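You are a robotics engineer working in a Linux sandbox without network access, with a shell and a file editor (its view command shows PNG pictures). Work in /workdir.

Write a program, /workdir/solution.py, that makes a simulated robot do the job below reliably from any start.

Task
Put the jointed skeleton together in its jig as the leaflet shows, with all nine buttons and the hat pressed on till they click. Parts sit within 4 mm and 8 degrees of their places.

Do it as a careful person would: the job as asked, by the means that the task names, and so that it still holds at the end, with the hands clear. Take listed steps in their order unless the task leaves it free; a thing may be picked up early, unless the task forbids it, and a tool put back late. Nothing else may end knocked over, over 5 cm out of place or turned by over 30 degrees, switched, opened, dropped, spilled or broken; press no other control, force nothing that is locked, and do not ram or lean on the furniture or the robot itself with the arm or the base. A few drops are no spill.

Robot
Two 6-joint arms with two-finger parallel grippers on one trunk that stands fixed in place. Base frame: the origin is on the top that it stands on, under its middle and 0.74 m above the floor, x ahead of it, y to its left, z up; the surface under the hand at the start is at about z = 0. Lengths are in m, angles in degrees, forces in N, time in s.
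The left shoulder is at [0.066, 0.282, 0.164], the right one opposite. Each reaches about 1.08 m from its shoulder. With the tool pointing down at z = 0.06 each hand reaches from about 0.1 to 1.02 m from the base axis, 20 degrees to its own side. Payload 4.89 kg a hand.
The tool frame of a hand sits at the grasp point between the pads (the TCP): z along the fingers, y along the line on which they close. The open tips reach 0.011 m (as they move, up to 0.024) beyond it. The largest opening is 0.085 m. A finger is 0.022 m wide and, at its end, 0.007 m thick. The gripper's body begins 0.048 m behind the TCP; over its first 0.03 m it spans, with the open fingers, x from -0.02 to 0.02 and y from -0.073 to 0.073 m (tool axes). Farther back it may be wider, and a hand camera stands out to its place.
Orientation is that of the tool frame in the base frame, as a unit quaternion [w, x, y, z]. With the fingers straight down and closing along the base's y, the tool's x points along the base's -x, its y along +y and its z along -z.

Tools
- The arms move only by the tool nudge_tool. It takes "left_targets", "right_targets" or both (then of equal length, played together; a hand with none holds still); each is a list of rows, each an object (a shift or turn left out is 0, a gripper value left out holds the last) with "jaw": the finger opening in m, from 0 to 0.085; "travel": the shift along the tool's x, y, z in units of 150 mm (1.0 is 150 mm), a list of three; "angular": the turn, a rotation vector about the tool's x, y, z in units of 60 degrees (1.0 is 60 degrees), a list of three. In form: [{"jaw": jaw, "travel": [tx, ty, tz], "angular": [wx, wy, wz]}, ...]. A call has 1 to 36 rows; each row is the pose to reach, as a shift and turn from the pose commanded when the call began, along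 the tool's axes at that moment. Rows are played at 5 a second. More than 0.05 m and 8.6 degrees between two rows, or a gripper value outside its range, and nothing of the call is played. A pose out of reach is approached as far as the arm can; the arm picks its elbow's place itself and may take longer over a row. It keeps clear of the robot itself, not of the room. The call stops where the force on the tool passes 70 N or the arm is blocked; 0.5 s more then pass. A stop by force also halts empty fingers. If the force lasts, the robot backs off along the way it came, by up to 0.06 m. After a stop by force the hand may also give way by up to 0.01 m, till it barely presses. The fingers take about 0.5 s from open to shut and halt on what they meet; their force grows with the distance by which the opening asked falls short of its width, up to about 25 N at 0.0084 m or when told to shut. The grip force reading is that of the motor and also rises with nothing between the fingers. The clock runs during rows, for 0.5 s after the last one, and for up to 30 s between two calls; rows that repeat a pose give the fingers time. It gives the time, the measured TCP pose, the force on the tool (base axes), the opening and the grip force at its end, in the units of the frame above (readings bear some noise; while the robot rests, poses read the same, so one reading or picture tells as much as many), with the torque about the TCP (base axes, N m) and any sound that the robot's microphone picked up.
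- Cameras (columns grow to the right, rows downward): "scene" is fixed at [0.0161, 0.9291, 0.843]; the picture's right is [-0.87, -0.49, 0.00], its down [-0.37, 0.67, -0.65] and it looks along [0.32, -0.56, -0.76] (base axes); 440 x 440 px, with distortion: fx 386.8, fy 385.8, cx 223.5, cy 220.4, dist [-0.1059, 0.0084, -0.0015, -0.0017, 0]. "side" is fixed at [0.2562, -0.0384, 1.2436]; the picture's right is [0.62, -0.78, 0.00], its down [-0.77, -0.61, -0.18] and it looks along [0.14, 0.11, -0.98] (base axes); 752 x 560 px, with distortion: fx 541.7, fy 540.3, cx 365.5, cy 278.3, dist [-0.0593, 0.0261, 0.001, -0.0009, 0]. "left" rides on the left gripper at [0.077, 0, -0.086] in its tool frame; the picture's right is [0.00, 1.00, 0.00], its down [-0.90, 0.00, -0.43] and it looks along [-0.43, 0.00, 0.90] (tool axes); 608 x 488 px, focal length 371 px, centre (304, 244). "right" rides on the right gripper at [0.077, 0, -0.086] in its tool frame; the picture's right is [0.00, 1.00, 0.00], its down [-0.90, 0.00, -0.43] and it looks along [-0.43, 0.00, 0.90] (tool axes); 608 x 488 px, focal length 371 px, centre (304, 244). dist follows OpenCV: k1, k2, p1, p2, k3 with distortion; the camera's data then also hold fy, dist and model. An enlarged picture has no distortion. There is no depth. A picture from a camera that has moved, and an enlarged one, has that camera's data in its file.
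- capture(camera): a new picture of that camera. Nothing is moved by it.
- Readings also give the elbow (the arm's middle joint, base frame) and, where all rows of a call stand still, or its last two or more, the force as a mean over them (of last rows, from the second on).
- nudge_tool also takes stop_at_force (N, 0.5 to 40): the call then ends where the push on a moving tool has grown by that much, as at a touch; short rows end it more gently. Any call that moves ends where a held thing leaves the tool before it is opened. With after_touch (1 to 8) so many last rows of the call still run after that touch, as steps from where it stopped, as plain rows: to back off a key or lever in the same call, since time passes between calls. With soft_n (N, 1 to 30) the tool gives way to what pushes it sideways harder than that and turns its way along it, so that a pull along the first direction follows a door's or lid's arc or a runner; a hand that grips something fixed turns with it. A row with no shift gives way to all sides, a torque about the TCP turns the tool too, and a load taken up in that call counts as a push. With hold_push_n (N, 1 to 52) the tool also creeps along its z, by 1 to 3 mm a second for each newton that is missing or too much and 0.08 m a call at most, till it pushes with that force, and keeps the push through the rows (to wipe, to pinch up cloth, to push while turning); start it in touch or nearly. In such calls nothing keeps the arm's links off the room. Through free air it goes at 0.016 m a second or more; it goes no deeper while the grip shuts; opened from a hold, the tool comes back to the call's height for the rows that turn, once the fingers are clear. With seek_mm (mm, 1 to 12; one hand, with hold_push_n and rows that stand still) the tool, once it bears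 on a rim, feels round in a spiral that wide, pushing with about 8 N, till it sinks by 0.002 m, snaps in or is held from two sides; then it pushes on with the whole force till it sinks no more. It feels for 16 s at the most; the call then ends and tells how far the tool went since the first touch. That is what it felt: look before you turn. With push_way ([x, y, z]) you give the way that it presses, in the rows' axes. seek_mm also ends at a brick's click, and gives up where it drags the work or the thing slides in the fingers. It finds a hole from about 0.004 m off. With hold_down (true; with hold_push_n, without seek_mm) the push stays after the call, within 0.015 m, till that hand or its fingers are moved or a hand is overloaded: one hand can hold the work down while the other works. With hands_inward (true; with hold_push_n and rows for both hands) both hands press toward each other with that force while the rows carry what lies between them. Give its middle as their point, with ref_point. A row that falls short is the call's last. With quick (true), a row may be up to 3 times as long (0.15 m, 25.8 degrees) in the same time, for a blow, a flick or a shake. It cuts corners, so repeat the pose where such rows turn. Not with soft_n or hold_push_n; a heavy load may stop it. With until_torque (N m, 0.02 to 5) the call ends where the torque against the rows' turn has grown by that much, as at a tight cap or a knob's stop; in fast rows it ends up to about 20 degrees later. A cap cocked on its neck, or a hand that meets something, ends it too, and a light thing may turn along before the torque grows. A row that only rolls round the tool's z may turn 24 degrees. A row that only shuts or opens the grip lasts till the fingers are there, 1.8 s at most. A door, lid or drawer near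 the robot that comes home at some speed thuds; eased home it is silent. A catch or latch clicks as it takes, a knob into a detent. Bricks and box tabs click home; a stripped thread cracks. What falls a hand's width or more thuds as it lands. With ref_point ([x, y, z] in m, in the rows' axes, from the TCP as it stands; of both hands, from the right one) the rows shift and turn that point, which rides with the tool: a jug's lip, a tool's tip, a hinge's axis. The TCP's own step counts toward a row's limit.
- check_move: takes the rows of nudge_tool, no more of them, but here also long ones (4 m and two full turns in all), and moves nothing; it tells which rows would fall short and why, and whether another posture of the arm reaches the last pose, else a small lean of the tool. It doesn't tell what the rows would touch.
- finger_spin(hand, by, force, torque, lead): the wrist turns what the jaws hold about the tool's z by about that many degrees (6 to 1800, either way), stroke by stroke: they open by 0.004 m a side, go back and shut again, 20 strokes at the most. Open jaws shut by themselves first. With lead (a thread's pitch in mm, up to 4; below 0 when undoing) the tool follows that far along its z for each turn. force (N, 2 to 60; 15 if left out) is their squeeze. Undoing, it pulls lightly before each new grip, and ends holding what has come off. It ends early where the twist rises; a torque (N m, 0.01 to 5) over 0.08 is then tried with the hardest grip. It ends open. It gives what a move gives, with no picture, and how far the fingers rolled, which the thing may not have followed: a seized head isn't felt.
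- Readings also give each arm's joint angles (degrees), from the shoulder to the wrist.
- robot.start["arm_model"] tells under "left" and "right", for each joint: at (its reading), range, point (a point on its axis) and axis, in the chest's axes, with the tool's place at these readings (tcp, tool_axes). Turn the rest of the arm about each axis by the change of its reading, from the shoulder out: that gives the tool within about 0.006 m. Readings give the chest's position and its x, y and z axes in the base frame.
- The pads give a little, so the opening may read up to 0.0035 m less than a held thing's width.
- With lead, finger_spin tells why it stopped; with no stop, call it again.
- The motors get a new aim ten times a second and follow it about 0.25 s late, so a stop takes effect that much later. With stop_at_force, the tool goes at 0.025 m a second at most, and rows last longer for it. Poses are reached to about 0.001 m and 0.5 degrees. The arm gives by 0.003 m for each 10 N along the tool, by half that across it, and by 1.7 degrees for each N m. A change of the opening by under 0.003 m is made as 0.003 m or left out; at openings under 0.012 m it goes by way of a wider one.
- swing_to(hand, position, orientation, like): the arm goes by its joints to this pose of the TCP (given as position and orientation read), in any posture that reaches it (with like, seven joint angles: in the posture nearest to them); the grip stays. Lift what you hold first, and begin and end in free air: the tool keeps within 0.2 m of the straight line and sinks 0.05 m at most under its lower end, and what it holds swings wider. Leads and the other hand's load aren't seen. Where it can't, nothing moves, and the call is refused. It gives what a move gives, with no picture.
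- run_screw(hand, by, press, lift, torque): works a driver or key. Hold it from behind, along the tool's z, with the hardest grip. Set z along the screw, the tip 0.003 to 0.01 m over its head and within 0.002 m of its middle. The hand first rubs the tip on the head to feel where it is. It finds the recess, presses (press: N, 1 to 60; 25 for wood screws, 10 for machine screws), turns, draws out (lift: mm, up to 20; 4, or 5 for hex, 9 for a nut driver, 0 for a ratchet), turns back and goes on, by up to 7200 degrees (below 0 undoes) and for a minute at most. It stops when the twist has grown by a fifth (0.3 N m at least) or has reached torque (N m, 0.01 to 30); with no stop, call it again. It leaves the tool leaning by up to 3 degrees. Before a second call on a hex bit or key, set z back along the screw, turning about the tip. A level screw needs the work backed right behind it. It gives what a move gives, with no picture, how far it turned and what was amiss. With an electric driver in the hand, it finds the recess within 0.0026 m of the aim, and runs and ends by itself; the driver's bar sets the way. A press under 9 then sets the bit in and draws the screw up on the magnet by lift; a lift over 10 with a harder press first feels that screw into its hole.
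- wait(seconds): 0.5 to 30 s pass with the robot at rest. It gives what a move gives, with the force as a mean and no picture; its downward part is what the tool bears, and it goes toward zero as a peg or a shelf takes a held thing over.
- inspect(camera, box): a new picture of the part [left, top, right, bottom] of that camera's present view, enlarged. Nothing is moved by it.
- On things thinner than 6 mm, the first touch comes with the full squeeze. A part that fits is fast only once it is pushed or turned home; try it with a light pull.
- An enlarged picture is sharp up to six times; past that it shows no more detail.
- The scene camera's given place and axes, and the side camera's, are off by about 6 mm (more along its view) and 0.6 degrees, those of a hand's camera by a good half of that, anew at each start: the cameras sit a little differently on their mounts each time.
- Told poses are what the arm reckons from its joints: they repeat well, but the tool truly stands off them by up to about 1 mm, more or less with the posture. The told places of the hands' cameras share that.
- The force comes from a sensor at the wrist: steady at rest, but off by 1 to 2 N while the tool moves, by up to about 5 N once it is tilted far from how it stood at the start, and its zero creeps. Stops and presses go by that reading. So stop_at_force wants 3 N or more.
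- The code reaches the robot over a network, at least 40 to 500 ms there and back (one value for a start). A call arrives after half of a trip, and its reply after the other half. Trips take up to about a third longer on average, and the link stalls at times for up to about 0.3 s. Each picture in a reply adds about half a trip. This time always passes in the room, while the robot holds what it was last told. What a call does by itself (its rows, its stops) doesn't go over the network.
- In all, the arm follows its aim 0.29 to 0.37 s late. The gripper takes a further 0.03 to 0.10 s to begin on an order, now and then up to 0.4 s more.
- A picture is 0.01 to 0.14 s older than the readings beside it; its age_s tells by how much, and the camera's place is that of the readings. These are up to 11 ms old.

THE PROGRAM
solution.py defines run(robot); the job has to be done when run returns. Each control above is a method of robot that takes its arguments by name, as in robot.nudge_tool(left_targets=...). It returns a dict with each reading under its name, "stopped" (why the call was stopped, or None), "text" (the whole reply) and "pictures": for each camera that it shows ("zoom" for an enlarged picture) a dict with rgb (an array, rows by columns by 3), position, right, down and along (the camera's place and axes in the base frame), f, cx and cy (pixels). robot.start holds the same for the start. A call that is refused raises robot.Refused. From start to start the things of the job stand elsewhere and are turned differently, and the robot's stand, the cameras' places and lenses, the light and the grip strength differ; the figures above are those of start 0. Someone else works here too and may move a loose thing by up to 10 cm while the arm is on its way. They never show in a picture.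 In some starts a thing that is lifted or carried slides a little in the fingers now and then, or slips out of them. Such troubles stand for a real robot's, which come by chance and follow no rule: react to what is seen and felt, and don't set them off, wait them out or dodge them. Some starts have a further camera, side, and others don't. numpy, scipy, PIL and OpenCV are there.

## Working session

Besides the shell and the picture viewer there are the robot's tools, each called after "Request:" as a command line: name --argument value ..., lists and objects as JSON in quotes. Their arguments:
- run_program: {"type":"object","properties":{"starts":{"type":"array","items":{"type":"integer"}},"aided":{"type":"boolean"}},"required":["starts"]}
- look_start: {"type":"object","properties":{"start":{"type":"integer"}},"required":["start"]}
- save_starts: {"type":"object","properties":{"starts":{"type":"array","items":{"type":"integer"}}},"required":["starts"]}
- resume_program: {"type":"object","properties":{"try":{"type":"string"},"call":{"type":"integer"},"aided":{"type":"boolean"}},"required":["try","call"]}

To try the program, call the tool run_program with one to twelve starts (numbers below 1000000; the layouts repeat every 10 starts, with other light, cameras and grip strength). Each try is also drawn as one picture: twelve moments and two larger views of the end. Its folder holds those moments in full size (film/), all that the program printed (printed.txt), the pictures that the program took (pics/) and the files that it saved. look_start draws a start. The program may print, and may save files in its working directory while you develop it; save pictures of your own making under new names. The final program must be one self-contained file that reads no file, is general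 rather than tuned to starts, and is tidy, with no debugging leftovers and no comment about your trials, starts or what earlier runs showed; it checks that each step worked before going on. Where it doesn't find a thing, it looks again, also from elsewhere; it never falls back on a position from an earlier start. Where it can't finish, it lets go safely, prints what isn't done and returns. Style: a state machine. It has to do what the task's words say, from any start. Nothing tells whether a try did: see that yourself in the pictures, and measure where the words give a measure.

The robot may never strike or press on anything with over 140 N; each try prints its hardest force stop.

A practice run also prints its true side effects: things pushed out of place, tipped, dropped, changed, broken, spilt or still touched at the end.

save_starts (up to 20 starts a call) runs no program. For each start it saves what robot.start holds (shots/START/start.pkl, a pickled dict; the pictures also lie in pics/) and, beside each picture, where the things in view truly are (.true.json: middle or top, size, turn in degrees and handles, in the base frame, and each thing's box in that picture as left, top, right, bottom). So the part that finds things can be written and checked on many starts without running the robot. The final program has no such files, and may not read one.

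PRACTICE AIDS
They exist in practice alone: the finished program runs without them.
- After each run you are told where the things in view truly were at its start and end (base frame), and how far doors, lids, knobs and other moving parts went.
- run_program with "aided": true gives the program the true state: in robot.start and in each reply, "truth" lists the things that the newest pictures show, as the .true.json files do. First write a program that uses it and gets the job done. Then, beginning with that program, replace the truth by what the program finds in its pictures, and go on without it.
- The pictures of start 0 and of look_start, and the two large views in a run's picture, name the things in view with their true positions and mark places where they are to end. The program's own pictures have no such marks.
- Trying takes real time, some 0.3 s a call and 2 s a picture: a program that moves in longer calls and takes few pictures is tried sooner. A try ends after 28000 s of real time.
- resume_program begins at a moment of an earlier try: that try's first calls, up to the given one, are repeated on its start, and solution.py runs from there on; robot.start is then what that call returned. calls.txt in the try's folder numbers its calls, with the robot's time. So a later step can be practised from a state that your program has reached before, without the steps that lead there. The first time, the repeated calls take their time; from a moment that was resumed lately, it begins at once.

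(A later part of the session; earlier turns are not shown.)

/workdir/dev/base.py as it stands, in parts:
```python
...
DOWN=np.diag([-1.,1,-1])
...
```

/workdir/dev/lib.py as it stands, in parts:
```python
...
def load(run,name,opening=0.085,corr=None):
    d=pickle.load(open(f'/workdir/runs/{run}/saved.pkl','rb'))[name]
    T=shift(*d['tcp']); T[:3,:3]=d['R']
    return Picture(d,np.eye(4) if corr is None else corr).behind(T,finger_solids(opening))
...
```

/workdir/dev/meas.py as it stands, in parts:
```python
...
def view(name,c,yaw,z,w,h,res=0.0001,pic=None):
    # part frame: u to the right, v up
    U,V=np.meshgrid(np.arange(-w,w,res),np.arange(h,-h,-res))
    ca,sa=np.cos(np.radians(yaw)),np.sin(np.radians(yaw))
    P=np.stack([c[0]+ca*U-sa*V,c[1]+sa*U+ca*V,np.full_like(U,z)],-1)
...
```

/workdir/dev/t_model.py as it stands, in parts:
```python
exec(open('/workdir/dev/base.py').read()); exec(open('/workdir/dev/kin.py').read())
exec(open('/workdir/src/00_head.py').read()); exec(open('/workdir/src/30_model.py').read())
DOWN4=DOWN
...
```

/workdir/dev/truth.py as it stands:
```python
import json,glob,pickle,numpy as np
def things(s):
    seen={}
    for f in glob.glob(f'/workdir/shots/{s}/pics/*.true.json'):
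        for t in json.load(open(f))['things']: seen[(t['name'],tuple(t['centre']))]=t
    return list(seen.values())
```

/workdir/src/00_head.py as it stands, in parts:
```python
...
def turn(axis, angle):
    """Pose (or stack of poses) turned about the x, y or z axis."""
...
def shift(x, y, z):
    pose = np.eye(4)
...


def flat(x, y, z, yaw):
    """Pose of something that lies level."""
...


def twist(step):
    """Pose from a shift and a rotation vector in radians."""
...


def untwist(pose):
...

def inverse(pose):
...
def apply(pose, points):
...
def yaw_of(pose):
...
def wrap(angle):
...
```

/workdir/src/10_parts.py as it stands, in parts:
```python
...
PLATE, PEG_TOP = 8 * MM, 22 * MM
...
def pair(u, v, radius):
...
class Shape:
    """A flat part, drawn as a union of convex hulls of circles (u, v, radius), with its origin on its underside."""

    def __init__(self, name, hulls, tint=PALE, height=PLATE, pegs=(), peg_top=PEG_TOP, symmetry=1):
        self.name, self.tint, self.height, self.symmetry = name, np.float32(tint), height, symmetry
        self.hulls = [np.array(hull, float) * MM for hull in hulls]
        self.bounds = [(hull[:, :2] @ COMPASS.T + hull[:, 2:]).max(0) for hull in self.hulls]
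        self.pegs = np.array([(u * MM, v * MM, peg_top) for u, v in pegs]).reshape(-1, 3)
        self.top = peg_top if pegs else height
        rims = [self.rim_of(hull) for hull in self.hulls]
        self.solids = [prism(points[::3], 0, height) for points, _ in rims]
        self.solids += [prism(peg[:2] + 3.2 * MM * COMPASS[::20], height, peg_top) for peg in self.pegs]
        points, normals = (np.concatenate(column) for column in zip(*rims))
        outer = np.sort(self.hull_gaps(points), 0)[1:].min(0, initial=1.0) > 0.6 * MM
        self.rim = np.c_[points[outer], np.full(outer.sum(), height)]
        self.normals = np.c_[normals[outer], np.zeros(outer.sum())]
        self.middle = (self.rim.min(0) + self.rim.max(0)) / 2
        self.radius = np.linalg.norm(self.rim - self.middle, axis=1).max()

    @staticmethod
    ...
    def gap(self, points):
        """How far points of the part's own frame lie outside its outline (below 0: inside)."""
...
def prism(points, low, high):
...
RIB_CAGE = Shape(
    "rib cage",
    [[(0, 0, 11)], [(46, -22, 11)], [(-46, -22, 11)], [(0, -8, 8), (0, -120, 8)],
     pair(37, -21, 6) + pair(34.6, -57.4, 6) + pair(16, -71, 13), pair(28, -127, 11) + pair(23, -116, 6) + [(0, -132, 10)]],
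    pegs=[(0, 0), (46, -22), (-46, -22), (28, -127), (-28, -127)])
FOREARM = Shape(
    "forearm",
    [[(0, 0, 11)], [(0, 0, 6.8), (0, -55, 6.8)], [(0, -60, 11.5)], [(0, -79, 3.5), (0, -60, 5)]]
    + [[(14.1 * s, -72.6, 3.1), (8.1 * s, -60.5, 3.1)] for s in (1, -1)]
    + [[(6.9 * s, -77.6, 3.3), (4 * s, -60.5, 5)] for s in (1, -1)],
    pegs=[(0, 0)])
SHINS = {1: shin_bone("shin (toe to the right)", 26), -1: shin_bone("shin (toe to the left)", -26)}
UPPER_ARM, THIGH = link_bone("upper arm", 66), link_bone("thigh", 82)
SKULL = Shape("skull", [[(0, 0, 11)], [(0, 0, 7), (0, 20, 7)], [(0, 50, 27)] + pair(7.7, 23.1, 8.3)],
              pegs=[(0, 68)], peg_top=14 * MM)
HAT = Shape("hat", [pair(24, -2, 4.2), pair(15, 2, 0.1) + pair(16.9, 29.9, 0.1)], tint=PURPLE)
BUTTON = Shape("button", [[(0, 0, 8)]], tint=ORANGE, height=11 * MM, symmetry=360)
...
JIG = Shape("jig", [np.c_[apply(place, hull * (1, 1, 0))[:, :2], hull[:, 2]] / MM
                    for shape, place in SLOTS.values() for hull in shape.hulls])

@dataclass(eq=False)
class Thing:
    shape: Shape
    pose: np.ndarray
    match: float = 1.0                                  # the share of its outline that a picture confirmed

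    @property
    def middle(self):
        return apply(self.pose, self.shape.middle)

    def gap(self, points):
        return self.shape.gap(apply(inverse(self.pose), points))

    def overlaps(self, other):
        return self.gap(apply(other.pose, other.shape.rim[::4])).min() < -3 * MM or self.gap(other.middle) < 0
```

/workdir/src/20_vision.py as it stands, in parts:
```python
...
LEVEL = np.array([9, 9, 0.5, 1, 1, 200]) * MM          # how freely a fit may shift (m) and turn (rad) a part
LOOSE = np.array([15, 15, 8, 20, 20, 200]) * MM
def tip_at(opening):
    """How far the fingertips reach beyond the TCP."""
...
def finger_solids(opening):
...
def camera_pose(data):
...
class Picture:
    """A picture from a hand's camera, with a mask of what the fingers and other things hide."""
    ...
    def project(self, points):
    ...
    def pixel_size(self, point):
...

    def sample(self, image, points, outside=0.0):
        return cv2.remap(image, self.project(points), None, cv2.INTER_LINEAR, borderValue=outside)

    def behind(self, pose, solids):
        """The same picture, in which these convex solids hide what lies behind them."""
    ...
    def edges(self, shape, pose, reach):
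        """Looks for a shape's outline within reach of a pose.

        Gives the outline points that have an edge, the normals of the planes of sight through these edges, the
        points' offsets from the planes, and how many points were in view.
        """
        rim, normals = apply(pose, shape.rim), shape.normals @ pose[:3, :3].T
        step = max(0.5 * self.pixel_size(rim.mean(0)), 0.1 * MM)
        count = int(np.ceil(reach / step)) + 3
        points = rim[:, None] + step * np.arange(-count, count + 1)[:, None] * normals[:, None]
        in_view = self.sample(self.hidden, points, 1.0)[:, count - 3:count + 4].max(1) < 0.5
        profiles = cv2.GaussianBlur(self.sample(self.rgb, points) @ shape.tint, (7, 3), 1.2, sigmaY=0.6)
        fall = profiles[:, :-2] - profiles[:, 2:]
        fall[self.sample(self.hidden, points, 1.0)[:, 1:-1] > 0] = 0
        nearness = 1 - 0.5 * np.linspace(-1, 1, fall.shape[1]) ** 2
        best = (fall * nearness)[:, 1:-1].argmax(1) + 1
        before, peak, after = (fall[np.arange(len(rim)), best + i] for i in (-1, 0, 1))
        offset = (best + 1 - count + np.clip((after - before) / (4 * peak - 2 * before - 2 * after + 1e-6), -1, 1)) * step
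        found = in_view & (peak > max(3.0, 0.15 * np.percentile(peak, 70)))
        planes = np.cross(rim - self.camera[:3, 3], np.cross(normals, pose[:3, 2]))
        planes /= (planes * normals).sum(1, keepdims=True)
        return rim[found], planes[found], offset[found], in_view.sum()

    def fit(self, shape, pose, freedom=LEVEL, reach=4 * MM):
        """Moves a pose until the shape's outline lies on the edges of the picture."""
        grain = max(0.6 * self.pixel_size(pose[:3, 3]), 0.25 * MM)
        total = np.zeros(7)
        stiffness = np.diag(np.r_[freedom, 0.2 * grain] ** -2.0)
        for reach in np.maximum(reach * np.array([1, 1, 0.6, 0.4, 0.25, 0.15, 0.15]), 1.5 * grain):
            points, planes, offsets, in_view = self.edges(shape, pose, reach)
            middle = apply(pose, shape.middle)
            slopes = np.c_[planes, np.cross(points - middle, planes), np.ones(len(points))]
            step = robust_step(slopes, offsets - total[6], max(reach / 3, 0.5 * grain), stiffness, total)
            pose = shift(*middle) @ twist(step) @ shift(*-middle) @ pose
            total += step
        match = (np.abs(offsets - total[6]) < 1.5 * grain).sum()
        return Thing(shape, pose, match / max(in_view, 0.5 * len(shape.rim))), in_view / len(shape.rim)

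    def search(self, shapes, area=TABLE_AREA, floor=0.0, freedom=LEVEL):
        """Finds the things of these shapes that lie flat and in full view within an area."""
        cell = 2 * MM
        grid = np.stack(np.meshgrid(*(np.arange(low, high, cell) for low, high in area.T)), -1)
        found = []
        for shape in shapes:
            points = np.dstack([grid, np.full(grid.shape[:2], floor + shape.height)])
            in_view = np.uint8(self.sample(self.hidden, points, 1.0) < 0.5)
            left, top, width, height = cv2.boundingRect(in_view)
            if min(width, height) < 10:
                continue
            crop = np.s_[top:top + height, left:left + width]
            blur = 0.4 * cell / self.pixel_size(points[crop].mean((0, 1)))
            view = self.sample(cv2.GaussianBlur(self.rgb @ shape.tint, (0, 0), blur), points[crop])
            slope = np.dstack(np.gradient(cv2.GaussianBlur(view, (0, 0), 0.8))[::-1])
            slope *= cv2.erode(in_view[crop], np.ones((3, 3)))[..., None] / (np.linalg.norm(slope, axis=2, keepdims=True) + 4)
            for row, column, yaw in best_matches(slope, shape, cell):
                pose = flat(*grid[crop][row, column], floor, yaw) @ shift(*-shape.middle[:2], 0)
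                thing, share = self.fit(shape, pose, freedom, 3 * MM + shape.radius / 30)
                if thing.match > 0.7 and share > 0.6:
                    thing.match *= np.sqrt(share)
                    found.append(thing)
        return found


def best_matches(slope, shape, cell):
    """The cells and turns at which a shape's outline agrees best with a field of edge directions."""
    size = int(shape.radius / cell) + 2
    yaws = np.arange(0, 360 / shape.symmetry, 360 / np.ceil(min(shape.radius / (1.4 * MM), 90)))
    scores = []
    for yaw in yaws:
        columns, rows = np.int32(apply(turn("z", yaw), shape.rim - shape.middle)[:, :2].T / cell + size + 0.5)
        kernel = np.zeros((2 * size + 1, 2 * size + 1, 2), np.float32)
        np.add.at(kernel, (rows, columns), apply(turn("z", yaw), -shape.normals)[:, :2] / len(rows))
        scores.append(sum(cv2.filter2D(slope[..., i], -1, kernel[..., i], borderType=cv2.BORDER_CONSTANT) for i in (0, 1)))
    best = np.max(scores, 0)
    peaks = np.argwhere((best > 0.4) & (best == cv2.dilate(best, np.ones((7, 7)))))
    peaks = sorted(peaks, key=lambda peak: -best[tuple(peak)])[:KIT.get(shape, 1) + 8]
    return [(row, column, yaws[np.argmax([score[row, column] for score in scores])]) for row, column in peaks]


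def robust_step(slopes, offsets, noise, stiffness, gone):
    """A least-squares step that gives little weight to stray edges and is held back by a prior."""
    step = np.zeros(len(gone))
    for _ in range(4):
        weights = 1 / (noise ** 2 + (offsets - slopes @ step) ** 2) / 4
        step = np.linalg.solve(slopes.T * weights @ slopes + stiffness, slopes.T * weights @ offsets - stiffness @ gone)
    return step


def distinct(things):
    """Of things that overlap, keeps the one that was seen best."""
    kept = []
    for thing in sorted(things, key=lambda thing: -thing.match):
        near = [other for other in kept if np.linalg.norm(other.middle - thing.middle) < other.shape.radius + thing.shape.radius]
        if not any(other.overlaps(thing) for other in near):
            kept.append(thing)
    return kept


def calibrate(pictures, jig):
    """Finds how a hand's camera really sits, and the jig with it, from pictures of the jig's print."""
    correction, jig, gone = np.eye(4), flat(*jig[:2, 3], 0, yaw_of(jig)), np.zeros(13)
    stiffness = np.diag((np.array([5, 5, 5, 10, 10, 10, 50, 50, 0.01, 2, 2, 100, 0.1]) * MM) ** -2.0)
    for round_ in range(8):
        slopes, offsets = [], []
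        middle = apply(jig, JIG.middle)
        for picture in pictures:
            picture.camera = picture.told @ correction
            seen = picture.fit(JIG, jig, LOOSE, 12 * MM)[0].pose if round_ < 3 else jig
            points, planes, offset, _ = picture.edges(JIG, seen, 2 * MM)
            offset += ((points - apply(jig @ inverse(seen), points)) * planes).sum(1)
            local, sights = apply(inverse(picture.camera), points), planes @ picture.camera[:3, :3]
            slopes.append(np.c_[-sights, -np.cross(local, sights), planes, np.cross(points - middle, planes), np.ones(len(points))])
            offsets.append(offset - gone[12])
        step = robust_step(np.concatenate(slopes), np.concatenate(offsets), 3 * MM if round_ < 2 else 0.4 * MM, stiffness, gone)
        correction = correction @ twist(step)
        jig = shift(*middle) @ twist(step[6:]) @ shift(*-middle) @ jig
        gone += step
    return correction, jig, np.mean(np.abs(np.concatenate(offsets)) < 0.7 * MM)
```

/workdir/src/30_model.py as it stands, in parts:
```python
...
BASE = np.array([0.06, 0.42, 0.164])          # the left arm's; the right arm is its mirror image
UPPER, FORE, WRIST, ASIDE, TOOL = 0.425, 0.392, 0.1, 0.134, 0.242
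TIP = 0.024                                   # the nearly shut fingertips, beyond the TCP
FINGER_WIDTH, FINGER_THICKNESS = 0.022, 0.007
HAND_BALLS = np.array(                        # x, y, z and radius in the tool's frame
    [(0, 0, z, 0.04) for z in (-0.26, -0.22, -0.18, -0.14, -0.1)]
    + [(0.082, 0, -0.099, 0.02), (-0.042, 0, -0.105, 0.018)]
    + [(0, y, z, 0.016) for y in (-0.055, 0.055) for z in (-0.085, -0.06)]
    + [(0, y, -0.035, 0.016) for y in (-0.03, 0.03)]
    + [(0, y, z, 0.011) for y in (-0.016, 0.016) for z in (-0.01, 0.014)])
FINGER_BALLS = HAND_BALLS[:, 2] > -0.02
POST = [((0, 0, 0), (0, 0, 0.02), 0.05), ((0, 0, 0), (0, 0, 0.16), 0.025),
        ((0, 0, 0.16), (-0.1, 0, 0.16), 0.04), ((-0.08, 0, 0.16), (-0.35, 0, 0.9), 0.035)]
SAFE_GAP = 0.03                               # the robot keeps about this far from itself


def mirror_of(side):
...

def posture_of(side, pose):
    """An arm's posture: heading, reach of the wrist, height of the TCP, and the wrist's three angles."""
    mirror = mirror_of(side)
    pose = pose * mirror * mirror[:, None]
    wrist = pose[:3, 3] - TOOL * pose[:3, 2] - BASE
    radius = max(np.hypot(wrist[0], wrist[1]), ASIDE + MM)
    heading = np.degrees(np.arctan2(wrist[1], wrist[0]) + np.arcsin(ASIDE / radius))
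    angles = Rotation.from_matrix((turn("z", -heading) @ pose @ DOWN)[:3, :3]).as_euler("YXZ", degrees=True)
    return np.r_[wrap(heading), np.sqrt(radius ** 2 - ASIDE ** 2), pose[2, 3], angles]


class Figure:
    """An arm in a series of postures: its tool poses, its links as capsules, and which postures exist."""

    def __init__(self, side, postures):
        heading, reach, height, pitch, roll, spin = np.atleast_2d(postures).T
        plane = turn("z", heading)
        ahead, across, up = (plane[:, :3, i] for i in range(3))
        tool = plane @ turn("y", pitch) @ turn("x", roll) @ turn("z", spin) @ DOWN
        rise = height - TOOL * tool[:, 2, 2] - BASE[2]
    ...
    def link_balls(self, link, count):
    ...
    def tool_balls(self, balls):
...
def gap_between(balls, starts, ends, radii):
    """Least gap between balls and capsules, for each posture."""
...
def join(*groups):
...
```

View /tmp/g.png

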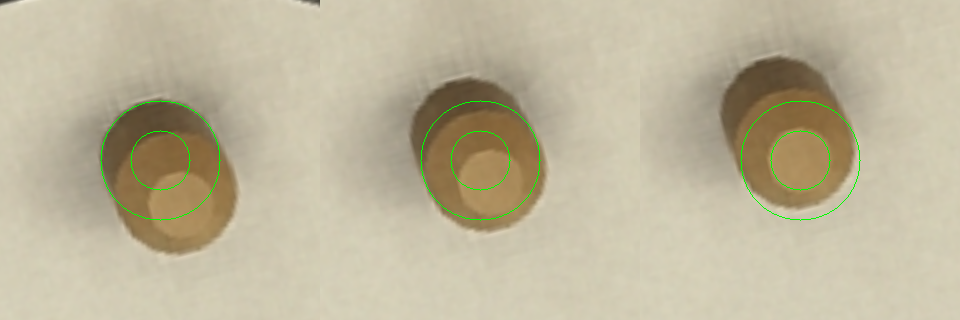

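```bash
cd /workdir; python3 - <<'E'
s=open('src/30_model.py').read()
a=s.index('def posture_of'); b=s.index('class Figure')
s=s[:a]+'''def posture_of(side, pose):
    """An arm's posture: heading, reach of the wrist, height of the TCP, and the wrist's three angles."""
    mirror = mirror_of(side)
    pose = pose * mirror * mirror[:, None]
    wrist = pose[..., :3, 3] - TOOL * pose[..., :3, 2] - BASE
    radius = np.maximum(np.hypot(wrist[..., 0], wrist[..., 1]), ASIDE + MM)
    heading = np.degrees(np.arctan2(wrist[..., 1], wrist[..., 0]) + np.arcsin(ASIDE / radius))
    angles = Rotation.from_matrix((turn("z", -heading) @ pose @ DOWN)[..., :3, :3]).as_euler("YXZ", degrees=True)
    return np.stack([wrap(heading), np.sqrt(radius ** 2 - ASIDE ** 2), pose[..., 2, 3], *angles.T], -1)


'''+s[b:]
s=s.replace('''TIP = 0.024                                   # the nearly shut fingertips, beyond the TCP
FINGER_WIDTH, FINGER_THICKNESS = 0.022, 0.007
''','')
s=s.replace('''SAFE_GAP = 0.03                               # the robot keeps about this far from itself
''','''POST = [np.array(column, float)[None] for column in zip(*POST)]
WALL = 0.77
SELF_GAP, ROOM_GAP, AMPLE = 0.018, 0.004, 0.015       # the least gaps to keep, and what is ample beyond them
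RESTS = np.array([(heading, 0.33, 0.32, 0, 0, 0) for heading in (60, 105, 160)], float)
''')
s+='''

class Room:
    """Tells how much room an arm has, and finds ways for it."""

    def __init__(self):
        self.leaflet = None

    def furniture_gap(self, balls):
        centres, sizes = balls
        x, y, z = np.moveaxis(apply(shift(-0.46, 0, 0) if self.leaflet is None else inverse(self.leaflet), centres), -1, 0)
        beside = -1.0 if self.leaflet is None else np.abs(y) - LEAFLET_WIDTH / 2
        ahead = z * np.cos(np.radians(LEAFLET_SLOPE)) - x * np.sin(np.radians(LEAFLET_SLOPE))
        above = z - LEAFLET_HEIGHT * np.sin(np.radians(LEAFLET_SLOPE))
        return (np.minimum(np.maximum(np.maximum(ahead, beside), above), WALL - centres[..., 0]) - sizes).min(1)

    def clearance(self, side, postures, idle, load=None):
        """The room to spare in each posture, while the other arm stands in the posture idle; below 0 won't do."""
        arm, other = Figure(side, postures), Figure(opposite(side), idle)
        hand = arm.tool_balls(HAND_BALLS)
        wrist = join(hand, arm.link_balls(6, 3), arm.link_balls(7, 2))
        whole = join(wrist, arm.link_balls(3, 6), arm.link_balls(4, 3), arm.link_balls(5, 7))
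        gaps = [gap_between(wrist, arm.starts[:, :4], arm.ends[:, :4], arm.radii[:4]) - SELF_GAP,
                gap_between(whole, *POST) - SELF_GAP,
                gap_between(whole, other.starts, other.ends, other.radii) - SELF_GAP,
                self.furniture_gap(whole) - ROOM_GAP,
                (hand[0][..., 2] - hand[1])[:, ~FINGER_BALLS].min(1) - PEG_TOP]
        if load is not None:
            balls = arm.tool_balls(load)
            gaps += [self.furniture_gap(balls), gap_between(balls, *POST)]
            gaps += [gap_between(balls, figure.starts[:, :4], figure.ends[:, :4], arm.radii[:4]) for figure in (arm, other)]
        return np.where(arm.possible, np.min(gaps, 0), -1.0)

    def route(self, side, start, goal, idle, load=None):
        """Tool poses that lead from one posture to another, as low and short as the room allows, or None."""
        ways = [[start, goal]]
        for height in (0, 0.2, 0.36):
            for reach in (None, 0.3, 0.4, 0.5):
                vias = [np.r_[end[0], reach or end[1], max(height, end[2]), end[3:]] for end in (start, goal)]
                ways += [[start, *vias, goal], [start, vias[0], goal], [start, vias[1], goal]]
        ends = self.clearance(side, np.array([start, goal]), idle, load)
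        best, least = None, np.inf
        for corners in ways:
            postures = np.concatenate([leg(side, a, b) for a, b in zip(corners, corners[1:])])
            spare = self.clearance(side, postures, idle, load)
            tight = np.maximum(1 - spare / AMPLE, 0)
            cost = len(postures) + 8 * (tight ** 2).sum() + 30 * postures[:, 2].max()
            if spare.min() > min(ends.min(), 0) - 2 * MM and cost < least:
                best, least = postures, cost
                if len(corners) == 2 and not tight.any():
                    break
        return None if best is None else Figure(side, best).tool


def opposite(side):
    return "right" if side == "left" else "left"


def leg(side, start, goal):
    """Postures after start up to goal, a row apart."""
    tool = Figure(side, np.linspace(start, goal, 9)).tool
    strides = np.linalg.norm(np.diff(tool[:, :3, 3], axis=0), axis=1) / ROW_SHIFT
    turns = Rotation.from_matrix(tool[1:, :3, :3] @ tool[:-1, :3, :3].transpose(0, 2, 1)).magnitude() / np.radians(ROW_TURN)
    return np.linspace(start, goal, int(8 * max(strides.max(), turns.max())) + 2)[1:]
'''
s=s.replace("WALL = 0.77\n","WALL = 0.77\nROW_SHIFT, ROW_TURN = 0.04, 7.5\n")
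open('src/30_model.py','w').write(s)

s=open('src/10_parts.py').read()
s=s.replace('''

@dataclass(eq=False)
class Thing:''','''JIG_PLATE = Shape("jig's plate", [pair(135, 125, 0.5) + pair(135, -313, 0.5)])

LEAFLET_WIDTH, LEAFLET_HEIGHT, LEAFLET_SLOPE = 0.426, 0.305, 60
LEAFLET = Shape("leaflet", [[(x / MM, y / MM, 0.1) for x in (0, LEAFLET_HEIGHT) for y in (-LEAFLET_WIDTH / 2, LEAFLET_WIDTH / 2)]],
                height=2 * MM, lean=turn("y", -LEAFLET_SLOPE))


@dataclass(eq=False)
class Thing:''')
s=s.replace("peg_top=PEG_TOP, symmetry=1):","peg_top=PEG_TOP, symmetry=1, lean=np.eye(4)):")
s=s.replace('''        self.rim = np.c_[points[outer], np.full(outer.sum(), height)]
        self.normals = np.c_[normals[outer], np.zeros(outer.sum())]
        self.middle = (self.rim.min(0) + self.rim.max(0)) / 2
        self.radius = np.linalg.norm(self.rim - self.middle, axis=1).max()
''','''        self.rim = apply(lean, np.c_[points[outer], np.full(outer.sum(), height)])
        self.normals = apply(lean, np.c_[normals[outer], np.zeros(outer.sum())])
        self.tangents = np.cross(self.normals, lean[:3, 2])
        self.level = self.rim[:, 2] < height + 0.01
        self.middle = (self.rim[self.level].min(0) + self.rim[self.level].max(0)) / 2
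        self.radius = np.linalg.norm(self.rim[self.level] - self.middle, axis=1).max()
''')
open('src/10_parts.py','w').write(s)

s=open('src/20_vision.py').read()
s=s.replace("np.cross(normals, pose[:3, 2]))","shape.tangents @ pose[:3, :3].T)")
s=s.replace('''    scores = []
    for yaw in yaws:
        columns, rows = np.int32(apply(turn("z", yaw), shape.rim - shape.middle)[:, :2].T / cell + size + 0.5)''','''    rim, normals, scores = shape.rim[shape.level] - shape.middle, shape.normals[shape.level], []
    for yaw in yaws:
        columns, rows = np.int32(apply(turn("z", yaw), rim)[:, :2].T / cell + size + 0.5)''')
s=s.replace('apply(turn("z", yaw), -shape.normals)','apply(turn("z", yaw), -normals)')
open('src/20_vision.py','w').write(s)
E
cat > /tmp/t7.py <<'E'
exec(open('/workdir/dev/lib.py').read())
np.set_printoptions(suppress=True,precision=1,linewidth=200)
for run,n in [('003_start0','leaf')]+[(f'009_start{s}',n) for s in (10,41,22,3,34,25,6,27,28,9) for n in ('left4','right4')]:
    p=load(run,n); t0=time.time(); f=p.search([LEAFLET],freedom=LOOSE); print(run,n,round(time.time()-t0,1),[(round(t.match,2),t.pose[:3,3]*1e3,round(yaw_of(t.pose),1)) for t in f][:3])
E
python3 /tmp/t7.py
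```

```text
003_start0 leaf 1.7 [(np.float64(0.89), array([558.6, 175.8,   3.1]), np.float64(-0.1)), (np.float64(0.89), array([558.6, 175.8,   3.1]), np.float64(-0.1))]
009_start10 left4 1.7 []
009_start10 right4 1.6 []
009_start41 left4 1.7 []
009_start41 right4 1.6 []
009_start22 left4 1.7 []
009_start22 right4 1.6 []
009_start3 left4 1.6 []
009_start3 right4 1.6 []
009_start34 left4 1.8 []
009_start34 right4 1.6 []
009_start25 left4 1.6 []
009_start25 right4 1.6 []
009_start6 left4 1.6 []
009_start6 right4 1.6 []
009_start27 left4 1.5 []
009_start27 right4 1.6 []
009_start28 left4 1.5 []
009_start28 right4 1.5 []
009_start9 left4 1.5 []
009_start9 right4 1.6 []
```

```bash
cd /workdir; python3 - <<'E'
s=open('src/10_parts.py').read()
s=s.replace('''        self.rim = apply(lean, np.c_[points[outer]''','''        outer &= points[:, 0] * lean[2, 0] < 0.08        # of a leaning board only the foot is looked for
        self.rim = apply(lean, np.c_[points[outer]''')
open('src/10_parts.py','w').write(s)
E
python3 /tmp/t7.py | sed 's/np.float64//g; s/array//g' | cut -c1-150
```

```text
003_start0 leaf 1.3 [((1.0), ([558.6, 176. ,   3.4]), (-0.2)), ((0.82), ([548.1, 162.2,  22. ]), (-0.0))]
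009_start10 left4 1.7 []
009_start10 right4 1.6 []
009_start41 left4 1.7 []
009_start41 right4 1.7 []
009_start22 left4 1.7 []
009_start22 right4 1.6 []
009_start3 left4 1.7 []
009_start3 right4 1.7 []
009_start34 left4 1.7 []
009_start34 right4 1.7 []
009_start25 left4 1.7 []
009_start25 right4 1.7 []
009_start6 left4 1.8 []
009_start6 right4 1.7 []
009_start27 left4 1.8 []
009_start27 right4 1.7 []
009_start28 left4 1.7 []
009_start28 right4 1.7 []
009_start9 left4 1.7 []
009_start9 right4 1.7 []
```

```bash
cd /workdir; cat > /tmp/t7.py <<'E'
exec(open('/workdir/dev/lib.py').read())
np.set_printoptions(suppress=True,precision=1,linewidth=200)
p=load('009_start22','left4')
old=Picture.fit
def fit(self,shape,pose,*a):
    t,sh=old(self,shape,pose,*a); print(pose[:3,3]*1e3,round(yaw_of(pose),1),'->',t.pose[:3,3]*1e3,round(yaw_of(t.pose),1),round(t.match,2),round(sh,2)); return t,sh
Picture.fit=fit
p.search([LEAFLET],freedom=LOOSE)
p=load('009_start3','left4');p.search([LEAFLET],freedom=LOOSE)
E
python3 /tmp/t7.py
```

```text
(no output)
```

```bash
cd /workdir; sed -i 's|360 / np.ceil(min(shape.radius / (1.4 \* MM), 90)))|360 / np.ceil(shape.radius / (1.2 * MM)))|; s/(best > 0.4)/(best > 0.33)/' src/20_vision.py; python3 /tmp/t7.py
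```

```text
[562.7  64.    0. ] -2.0 -> [564.1  63.    0.1] -1.7 1.0 0.74
[ 94.7 -72.    0. ] 0.0 -> [ 96.9 -61.5  14. ] 0.3 0.83 0.85
[ 94.7 -58.    0. ] 0.0 -> [ 95.7 -61.   11. ] 0.2 0.82 0.86
[ 94.7 -24.    0. ] 0.0 -> [ 93.4 -24.6   5.6] 0.1 0.7 0.97
[ 94.7 130.    0. ] 0.0 -> [ 96.1 129.5  -0.2] 1.2 0.03 1.0
[94.7 12.   0. ] 0.0 -> [93.4 12.   0.2] -0.0 0.01 1.0
[94.7 34.   0. ] 0.0 -> [94.4 33.9  0. ] -0.4 0.0 1.0
[94.7 48.   0. ] 0.0 -> [92.6 54.9  4.3] 0.2 0.7 1.0
[94.7 58.   0. ] 0.0 -> [95.3 57.5 -0.1] -0.1 0.01 1.0
[518.7  50.    0. ] 0.0 -> [518.9  48.2  -0.1] -0.3 0.99 0.66
[518.7 128.    0. ] 0.0 -> [519.2 131.7  -0.3] -0.2 0.92 0.62
[348.2 414.7   0. ] 97.1 -> [353.5 422.2 -19.6] 94.6 0.52 0.98
[518.7  70.    0. ] 0.0 -> [518.9  70.    0. ] -0.2 0.93 0.61
[518.7  72.    0. ] 0.0 -> [518.9  72.    0. ] -0.2 0.93 0.61
[518.7  74.    0. ] 0.0 -> [518.9  74.    0. ] -0.2 0.93 0.61
[518.7  76.    0. ] 0.0 -> [518.9  76.    0. ] -0.2 0.93 0.61
[518.7  78.    0. ] 0.0 -> [518.9  78.    0. ] -0.2 0.93 0.61
[518.7  80.    0. ] 0.0 -> [518.9  80.    0. ] -0.2 0.93 0.61
```

```bash
cd /workdir; python3 - <<'E'
s=open('src/20_vision.py').read()
s=s.replace('''    def sample(self, image, points, outside=0.0):
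        return cv2.remap(image, self.project(points), None, cv2.INTER_LINEAR, borderValue=outside)
''','''    def sample(self, image, points):
        return cv2.remap(image, self.project(points), None, cv2.INTER_LINEAR, borderMode=cv2.BORDER_REPLICATE)

    def shows(self, points):
        return cv2.remap(self.hidden, self.project(points), None, cv2.INTER_LINEAR, borderValue=1.0) == 0
''')
s=s.replace("in_view = self.sample(self.hidden, points, 1.0)[:, count - 3:count + 4].max(1) < 0.5","shown = self.shows(points)\n        in_view = shown[:, count - 3:count + 4].all(1)")
s=s.replace('''        fall = profiles[:, :-2] - profiles[:, 2:]
        fall[self.sample(self.hidden, points, 1.0)[:, 1:-1] > 0] = 0
''','''        fall = (profiles[:, :-2] - profiles[:, 2:]) * shown[:, 1:-1]
''')
s=s.replace("np.uint8(self.sample(self.hidden, points, 1.0) < 0.5)","np.uint8(self.shows(points))")
a=s.index('    def fit(self'); b=s.index('    def search(')
s=s[:a]+'''    def fit(self, shape, pose, freedom=LEVEL, reach=4 * MM):
        """The thing of this shape that lies near a pose."""
        motion, match, share = align([(self, Thing(shape, pose))], freedom, reach)
        return Thing(shape, motion @ pose, match, share)

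    def is_printed(self, thing):
        """Tells a bone's print on the jig from a bone, which is yellower than the jig."""
        rim, normals = thing.shape.rim, thing.shape.normals
        inner, outer = (self.sample(self.rgb, apply(thing.pose, rim + way * normals)[None])[0] + 1 for way in (-3 * MM, 4 * MM))
        return np.median(np.log(inner[:, 1] / inner[:, 2] * outer[:, 2] / outer[:, 1])) < 0.13

    def glare(self):
        """The mask of what is too bright to show anything."""
        return cv2.morphologyEx(np.uint8(self.rgb[..., 1] > 238), cv2.MORPH_OPEN, np.ones((9, 9)))

'''+s[b:]
s=s.replace('''                thing, share = self.fit(shape, pose, freedom, 3 * MM + shape.radius / 30)
                if thing.match > 0.7 and share > 0.6:
                    thing.match *= np.sqrt(share)
                    found.append(thing)
        return found
''','''                found.append(self.fit(shape, pose, freedom, 3 * MM + shape.radius / 30))
        return [thing for thing in found if thing.trust > 0.8]
''')
s=s.replace('''def robust_step(''','''def align(sights, freedom, reach):
    """Moves things together until their outlines lie on the edges of their pictures.

    Gives the motion, the share of the outlines in view that then has an edge, and the share that is in view.
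    """
    middle = np.mean([thing.middle for _, thing in sights], 0)
    grain = max(0.6 * sights[0][0].pixel_size(middle), 0.25 * MM)
    stiffness = np.diag(np.r_[freedom, 0.2 * grain] ** -2.0)
    motion, gone = np.eye(4), np.zeros(7)
    for reach in np.maximum(reach * np.array([1, 1, 0.6, 0.4, 0.25, 0.15, 0.15]), 1.5 * grain):
        *columns, in_view = zip(*(picture.edges(thing.shape, motion @ thing.pose, reach) for picture, thing in sights))
        points, planes, offsets = (np.concatenate(column) for column in columns)
        pivot = apply(motion, middle)
        slopes = np.c_[planes, np.cross(points - pivot, planes), np.ones(len(points))]
        step = robust_step(slopes, offsets - gone[6], max(reach / 3, 0.5 * grain), stiffness, gone)
        motion = shift(*pivot) @ twist(step) @ shift(*-pivot) @ motion
        gone += step
    matched = (np.abs(offsets - gone[6]) < 1.5 * grain).sum()
    return motion, matched / max(sum(in_view), 15), sum(in_view) / sum(len(thing.shape.rim) for _, thing in sights)


def robust_step(''')
s=s.replace("key=lambda thing: -thing.match","key=lambda thing: -thing.trust")
s=s.replace("picture.fit(JIG, jig, LOOSE, 12 * MM)[0].pose","picture.fit(JIG, jig, LOOSE, 12 * MM).pose")
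open('src/20_vision.py','w').write(s)

s=open('src/10_parts.py').read()
s=s.replace('''    match: float = 1.0                                  # the share of its outline that a picture confirmed

''','''    match: float = 1.0                                  # how much of its outline in view a picture confirmed
    share: float = 1.0                                  # how much of its outline was in view

    @property
    def trust(self):
        return self.match * self.share ** 0.4

''')
s=s.replace('''        return self.gap(apply(other.pose, other.shape.rim[::4])).min() < -3 * MM or self.gap(other.middle) < 0
''','''        return (self.gap(other.outline) < MM).mean() > 0.25

    @property
    def outline(self):
        return apply(self.pose, self.shape.rim[::4])
''')
s=s.replace('''height=2 * MM, lean=turn("y", -LEAFLET_SLOPE))
''','''height=2 * MM, lean=turn("y", -LEAFLET_SLOPE))
LEAFLET.solids = [np.r_[apply(turn("y", -LEAFLET_SLOPE), LEAFLET.solids[0]), LEAFLET.solids[0] * (0.62, 1, 1)]]
''')
s=s.replace("self.solids = [prism(points[::3], 0, height) for points, _ in rims]","self.solids = [prism(points[::2], 0, height) for points, _ in rims]")
open('src/10_parts.py','w').write(s)
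E
cat > src/40_arm.py <<'E'


# ---------------------------------------------------------------- moving an arm

class Setback(Exception):
    """Something didn't go as planned."""


class Arm:
    def __init__(self, robot, side):
        self.robot, self.side = robot, side
        self.read(robot.start)
        self.aim = self.pose                              # the pose that the arm was last told
        self.lens = robot.start["pictures"][side]
        self.mount = inverse(self.pose) @ camera_pose(self.lens)
        self.correction = np.eye(4)                       # from the camera's told pose to its true one

    def read(self, reply):
        w, *axis = reply[f"{self.side}_orientation"]
        self.pose = shift(*reply[f"{self.side}_position"])
        self.pose[:3, :3] = Rotation.from_quat([*axis, w]).as_matrix()
        self.opening = reply[f"{self.side}_width"]
        self.reply = reply

    @property
    def posture(self):
        return posture_of(self.side, self.aim)

    def play(self, poses, jaw=None, **options):
        """Goes through tool poses. Gives the reason if the robot stopped on the way, else None."""
        for first in range(0, len(poses), 20):
            batch = poses[first:first + 20]
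            steps = [untwist(inverse(self.aim) @ pose) for pose in batch]
            rows = [{"travel": (step[:3] / 0.15).tolist(), "angular": (np.degrees(step[3:]) / 60).tolist()} for step in steps]
            if jaw is not None:
                rows[0]["jaw"] = float(jaw)
            self.read(self.robot.nudge_tool(**{f"{self.side}_targets": rows}, **options))
            stopped = self.reply["stopped"]
            if not stopped and "hold_push_n" not in options and np.linalg.norm((self.pose - batch[-1])[:3, 3]) > 0.012:
                stopped = "the arm fell short"
            self.aim = self.pose if stopped or "hold_push_n" in options else batch[-1]
            if stopped:
                return stopped
        return None

    def follow(self, poses, jaw=None):
        """Goes through tool poses in free air, and comes to rest."""
        stopped = self.play([*poses, poses[-1]], jaw)
        if stopped:
            raise Setback(stopped)

    def line(self, goal, stride=ROW_SHIFT):
        step = untwist(inverse(self.aim) @ goal)
        count = int(max(np.linalg.norm(step[:3]) / stride, np.degrees(np.linalg.norm(step[3:])) / ROW_TURN)) + 1
        return [self.aim @ twist(step * (i + 1) / count) for i in range(count)]

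    def rise(self, height, jaw=None):
        self.follow(self.line(shift(0, 0, height) @ self.aim, 0.015 if height < 0.06 else 0.03), jaw)

    def settle(self, goal):
        """Goes to a pose and takes out what the joints fall short by."""
        self.follow(self.line(goal, 0.02))
        for _ in range(3):
            error = untwist(inverse(self.pose) @ goal)
            if np.linalg.norm(error[:2]) < 0.35 * MM and abs(error[2]) < 0.6 * MM and np.degrees(np.linalg.norm(error[3:])) < 0.5:
                break
            self.follow([self.aim @ twist(0.85 * error)])

    def feel(self, way, force):
        """Moves slowly by a shift, or until the hand meets this force. Tells whether it met something."""
        return self.play(self.line(shift(*way) @ self.aim, 2.5 * MM), stop_at_force=force)

    def grip(self, opening):
        self.play([self.aim] * 2, opening)

    def picture(self, point=None, radius=None):
        """A picture of all that the camera sees, or an enlarged one of what lies round a point."""
        if point is None:
            return self.develop(self.robot.capture(camera=self.side)["pictures"][self.side])
        x, y, depth = apply(inverse(self.pose @ self.mount @ self.correction), point)
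        focal = self.lens["f"] / depth
        return self.enlarge(self.lens["cx"] + focal * x, self.lens["cy"] + focal * y, focal * radius)

    def enlarge(self, column, row, radius):
        size = np.array(self.lens["rgb"].shape[1::-1])
        half = size / 2 * np.clip(2 * radius / size[1], 0.2, 1)
        middle = np.clip((column, row), half, size - half)
        box = [int(value) for value in np.r_[middle - half, middle + half].round()]
        return self.develop(self.robot.inspect(camera=self.side, box=box)["pictures"]["zoom"], self.pose)

    def develop(self, data, tool=None):
        return Picture(data, self.correction).behind(self.pose, finger_solids(self.opening))
E
cat > src/50_grips.py <<'E'


# ---------------------------------------------------------------- ways to hold the parts

PLAY = 3.5 * MM                                           # between a part and each open finger
LOOK, CARRY = 0.07, 0.05                                  # heights for a look at a part, and of a carried part


@dataclass(eq=False)
class Grip:
    hold: np.ndarray                                      # the tool's pose in the part's frame
    width: float
    direct: bool                                          # the part can go into the jig in this grip
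    cost: float

    @property
    def opening(self):
        return self.width + 2 * PLAY

    @property
    def fingers(self):
        """Points on the ends of the open fingers, in the part's frame."""
        tip, inner = tip_at(self.opening), self.opening / 2
        return apply(self.hold, [(x, side * (inner + out), tip - up) for x in (-0.011, 0, 0.011) for side in (1, -1)
                                 for out, up in ((0, 0), (0.007, 0), (0.012, 0.005), (0.014, 0.018))])


def grips_at(u, v, directions, width, direct=False, height=1.5, cost=0.0):
    """Grips that pinch a part at a place of its drawing, upright or, to get it out of a corner, leaning."""
    grips = []
    for direction in directions:
        for yaw in (direction - 90, direction + 90):
            for lean in (0, -15, 15, -30, 30, -45, 45):
                corner = 0.011 * np.sin(np.radians(abs(lean)))
                pinch = -0.011 * np.sign(lean) * min(abs(lean) / 40, 0.9)
                hold = flat(u * MM, v * MM, height * MM + corner - abs(pinch) * corner / 0.011, yaw) @ turn("y", lean) @ DOWN
                hold = hold @ shift(-pinch, 0, -tip_at(width * MM))
                grips.append(Grip(hold, width * MM, direct and not lean, cost + abs(lean) / 10))
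    return grips


def peg_grips(shape):
    return [grip for peg in shape.pegs for grip in grips_at(*peg[:2] / MM, range(0, 180, 30), 6, height=9.5, cost=4)]


def link_grips(half):
    shaft = grips_at(0, 0, [0], 13.7, True) + [grip for v in (9, -9) for grip in grips_at(0, v, [0], 13.7, cost=1)]
    return shaft + [grip for end in (1, -1) for direction in (0, 28, -28)
                    for grip in grips_at(-7 * end * np.sin(np.radians(direction)), end * (half + 7 * np.cos(np.radians(direction))),
                                         [direction], 22, cost=3)]


GRIPS = {
    RIB_CAGE: grips_at(0, -97, [0], 16, True) + peg_grips(RIB_CAGE),
    FOREARM: grips_at(0, -24.5, [0], 13.6, True) + grips_at(0, -36, [0], 13.6, cost=1) + peg_grips(FOREARM),
    UPPER_ARM: link_grips(33),
    THIGH: link_grips(41),
    SKULL: grips_at(0, 0, [0], 22, True) + grips_at(0, 46, [0, 26, -26], 54, cost=1),
    HAT: grips_at(0, 12, [90], 36.2, True) + grips_at(0, 19, [0], 33.5, cost=2),
    BUTTON: grips_at(0, 0, range(0, 180, 15), 16, True, height=3),
}
GRIPS.update({shin: grips_at(0, -28, [0], 13.6, True) + grips_at(0, -44, [0], 13.6, cost=1) + peg_grips(shin)
              for shin in SHINS.values()})
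E
cat > /tmp/t8.py <<'E'
exec(open('/workdir/dev/lib.py').read())
np.set_printoptions(suppress=True,precision=1,linewidth=200)
for g in GRIPS[HAT][:7]:
    c=apply(g.hold,[(x,0,tip_at(g.width)) for x in (-.011,.011)])*1e3; print(c.ravel(),g.cost,g.hold[:3,1])
print({k.name:len(v) for k,v in GRIPS.items()})
R=Room(); R.leaflet=flat(0.56,0.17,0,0)
print(R.clearance('left',RESTS,RESTS[0])*1e3, Figure('left',RESTS).tool[:,:3,3]*1e3)
E
python3 /tmp/t8.py
```

```text
[ 11.   12.    1.5 -11.   12.    1.5] 0.0 [0. 1. 0.]
[14.6 12.   7.2 -6.6 12.   1.5] 1.5 [0. 1. 0.]
[  6.6  12.    1.5 -14.6  12.    7.2] 1.5 [0. 1. 0.]
[16.7 12.  12.5 -2.4 12.   1.5] 3.0 [0. 1. 0.]
[  2.4  12.    1.5 -16.7  12.   12.5] 3.0 [0. 1. 0.]
[14.8 12.  17.1 -0.8 12.   1.5] 4.5 [0. 1. 0.]
[  0.8  12.    1.5 -14.8  12.   17.1] 4.5 [0. 1. 0.]
{'rib cage': 434, 'forearm': 112, 'upper arm': 126, 'thigh': 126, 'skull': 56, 'hat': 28, 'button': 168, 'shin (toe to the right)': 112, 'shin (toe to the left)': 112}
[233.2 237.9 237.9] [[ 341.   638.8  320. ]
 [ 104.   773.4  320. ]
 [-204.3  658.8  320. ]]
```

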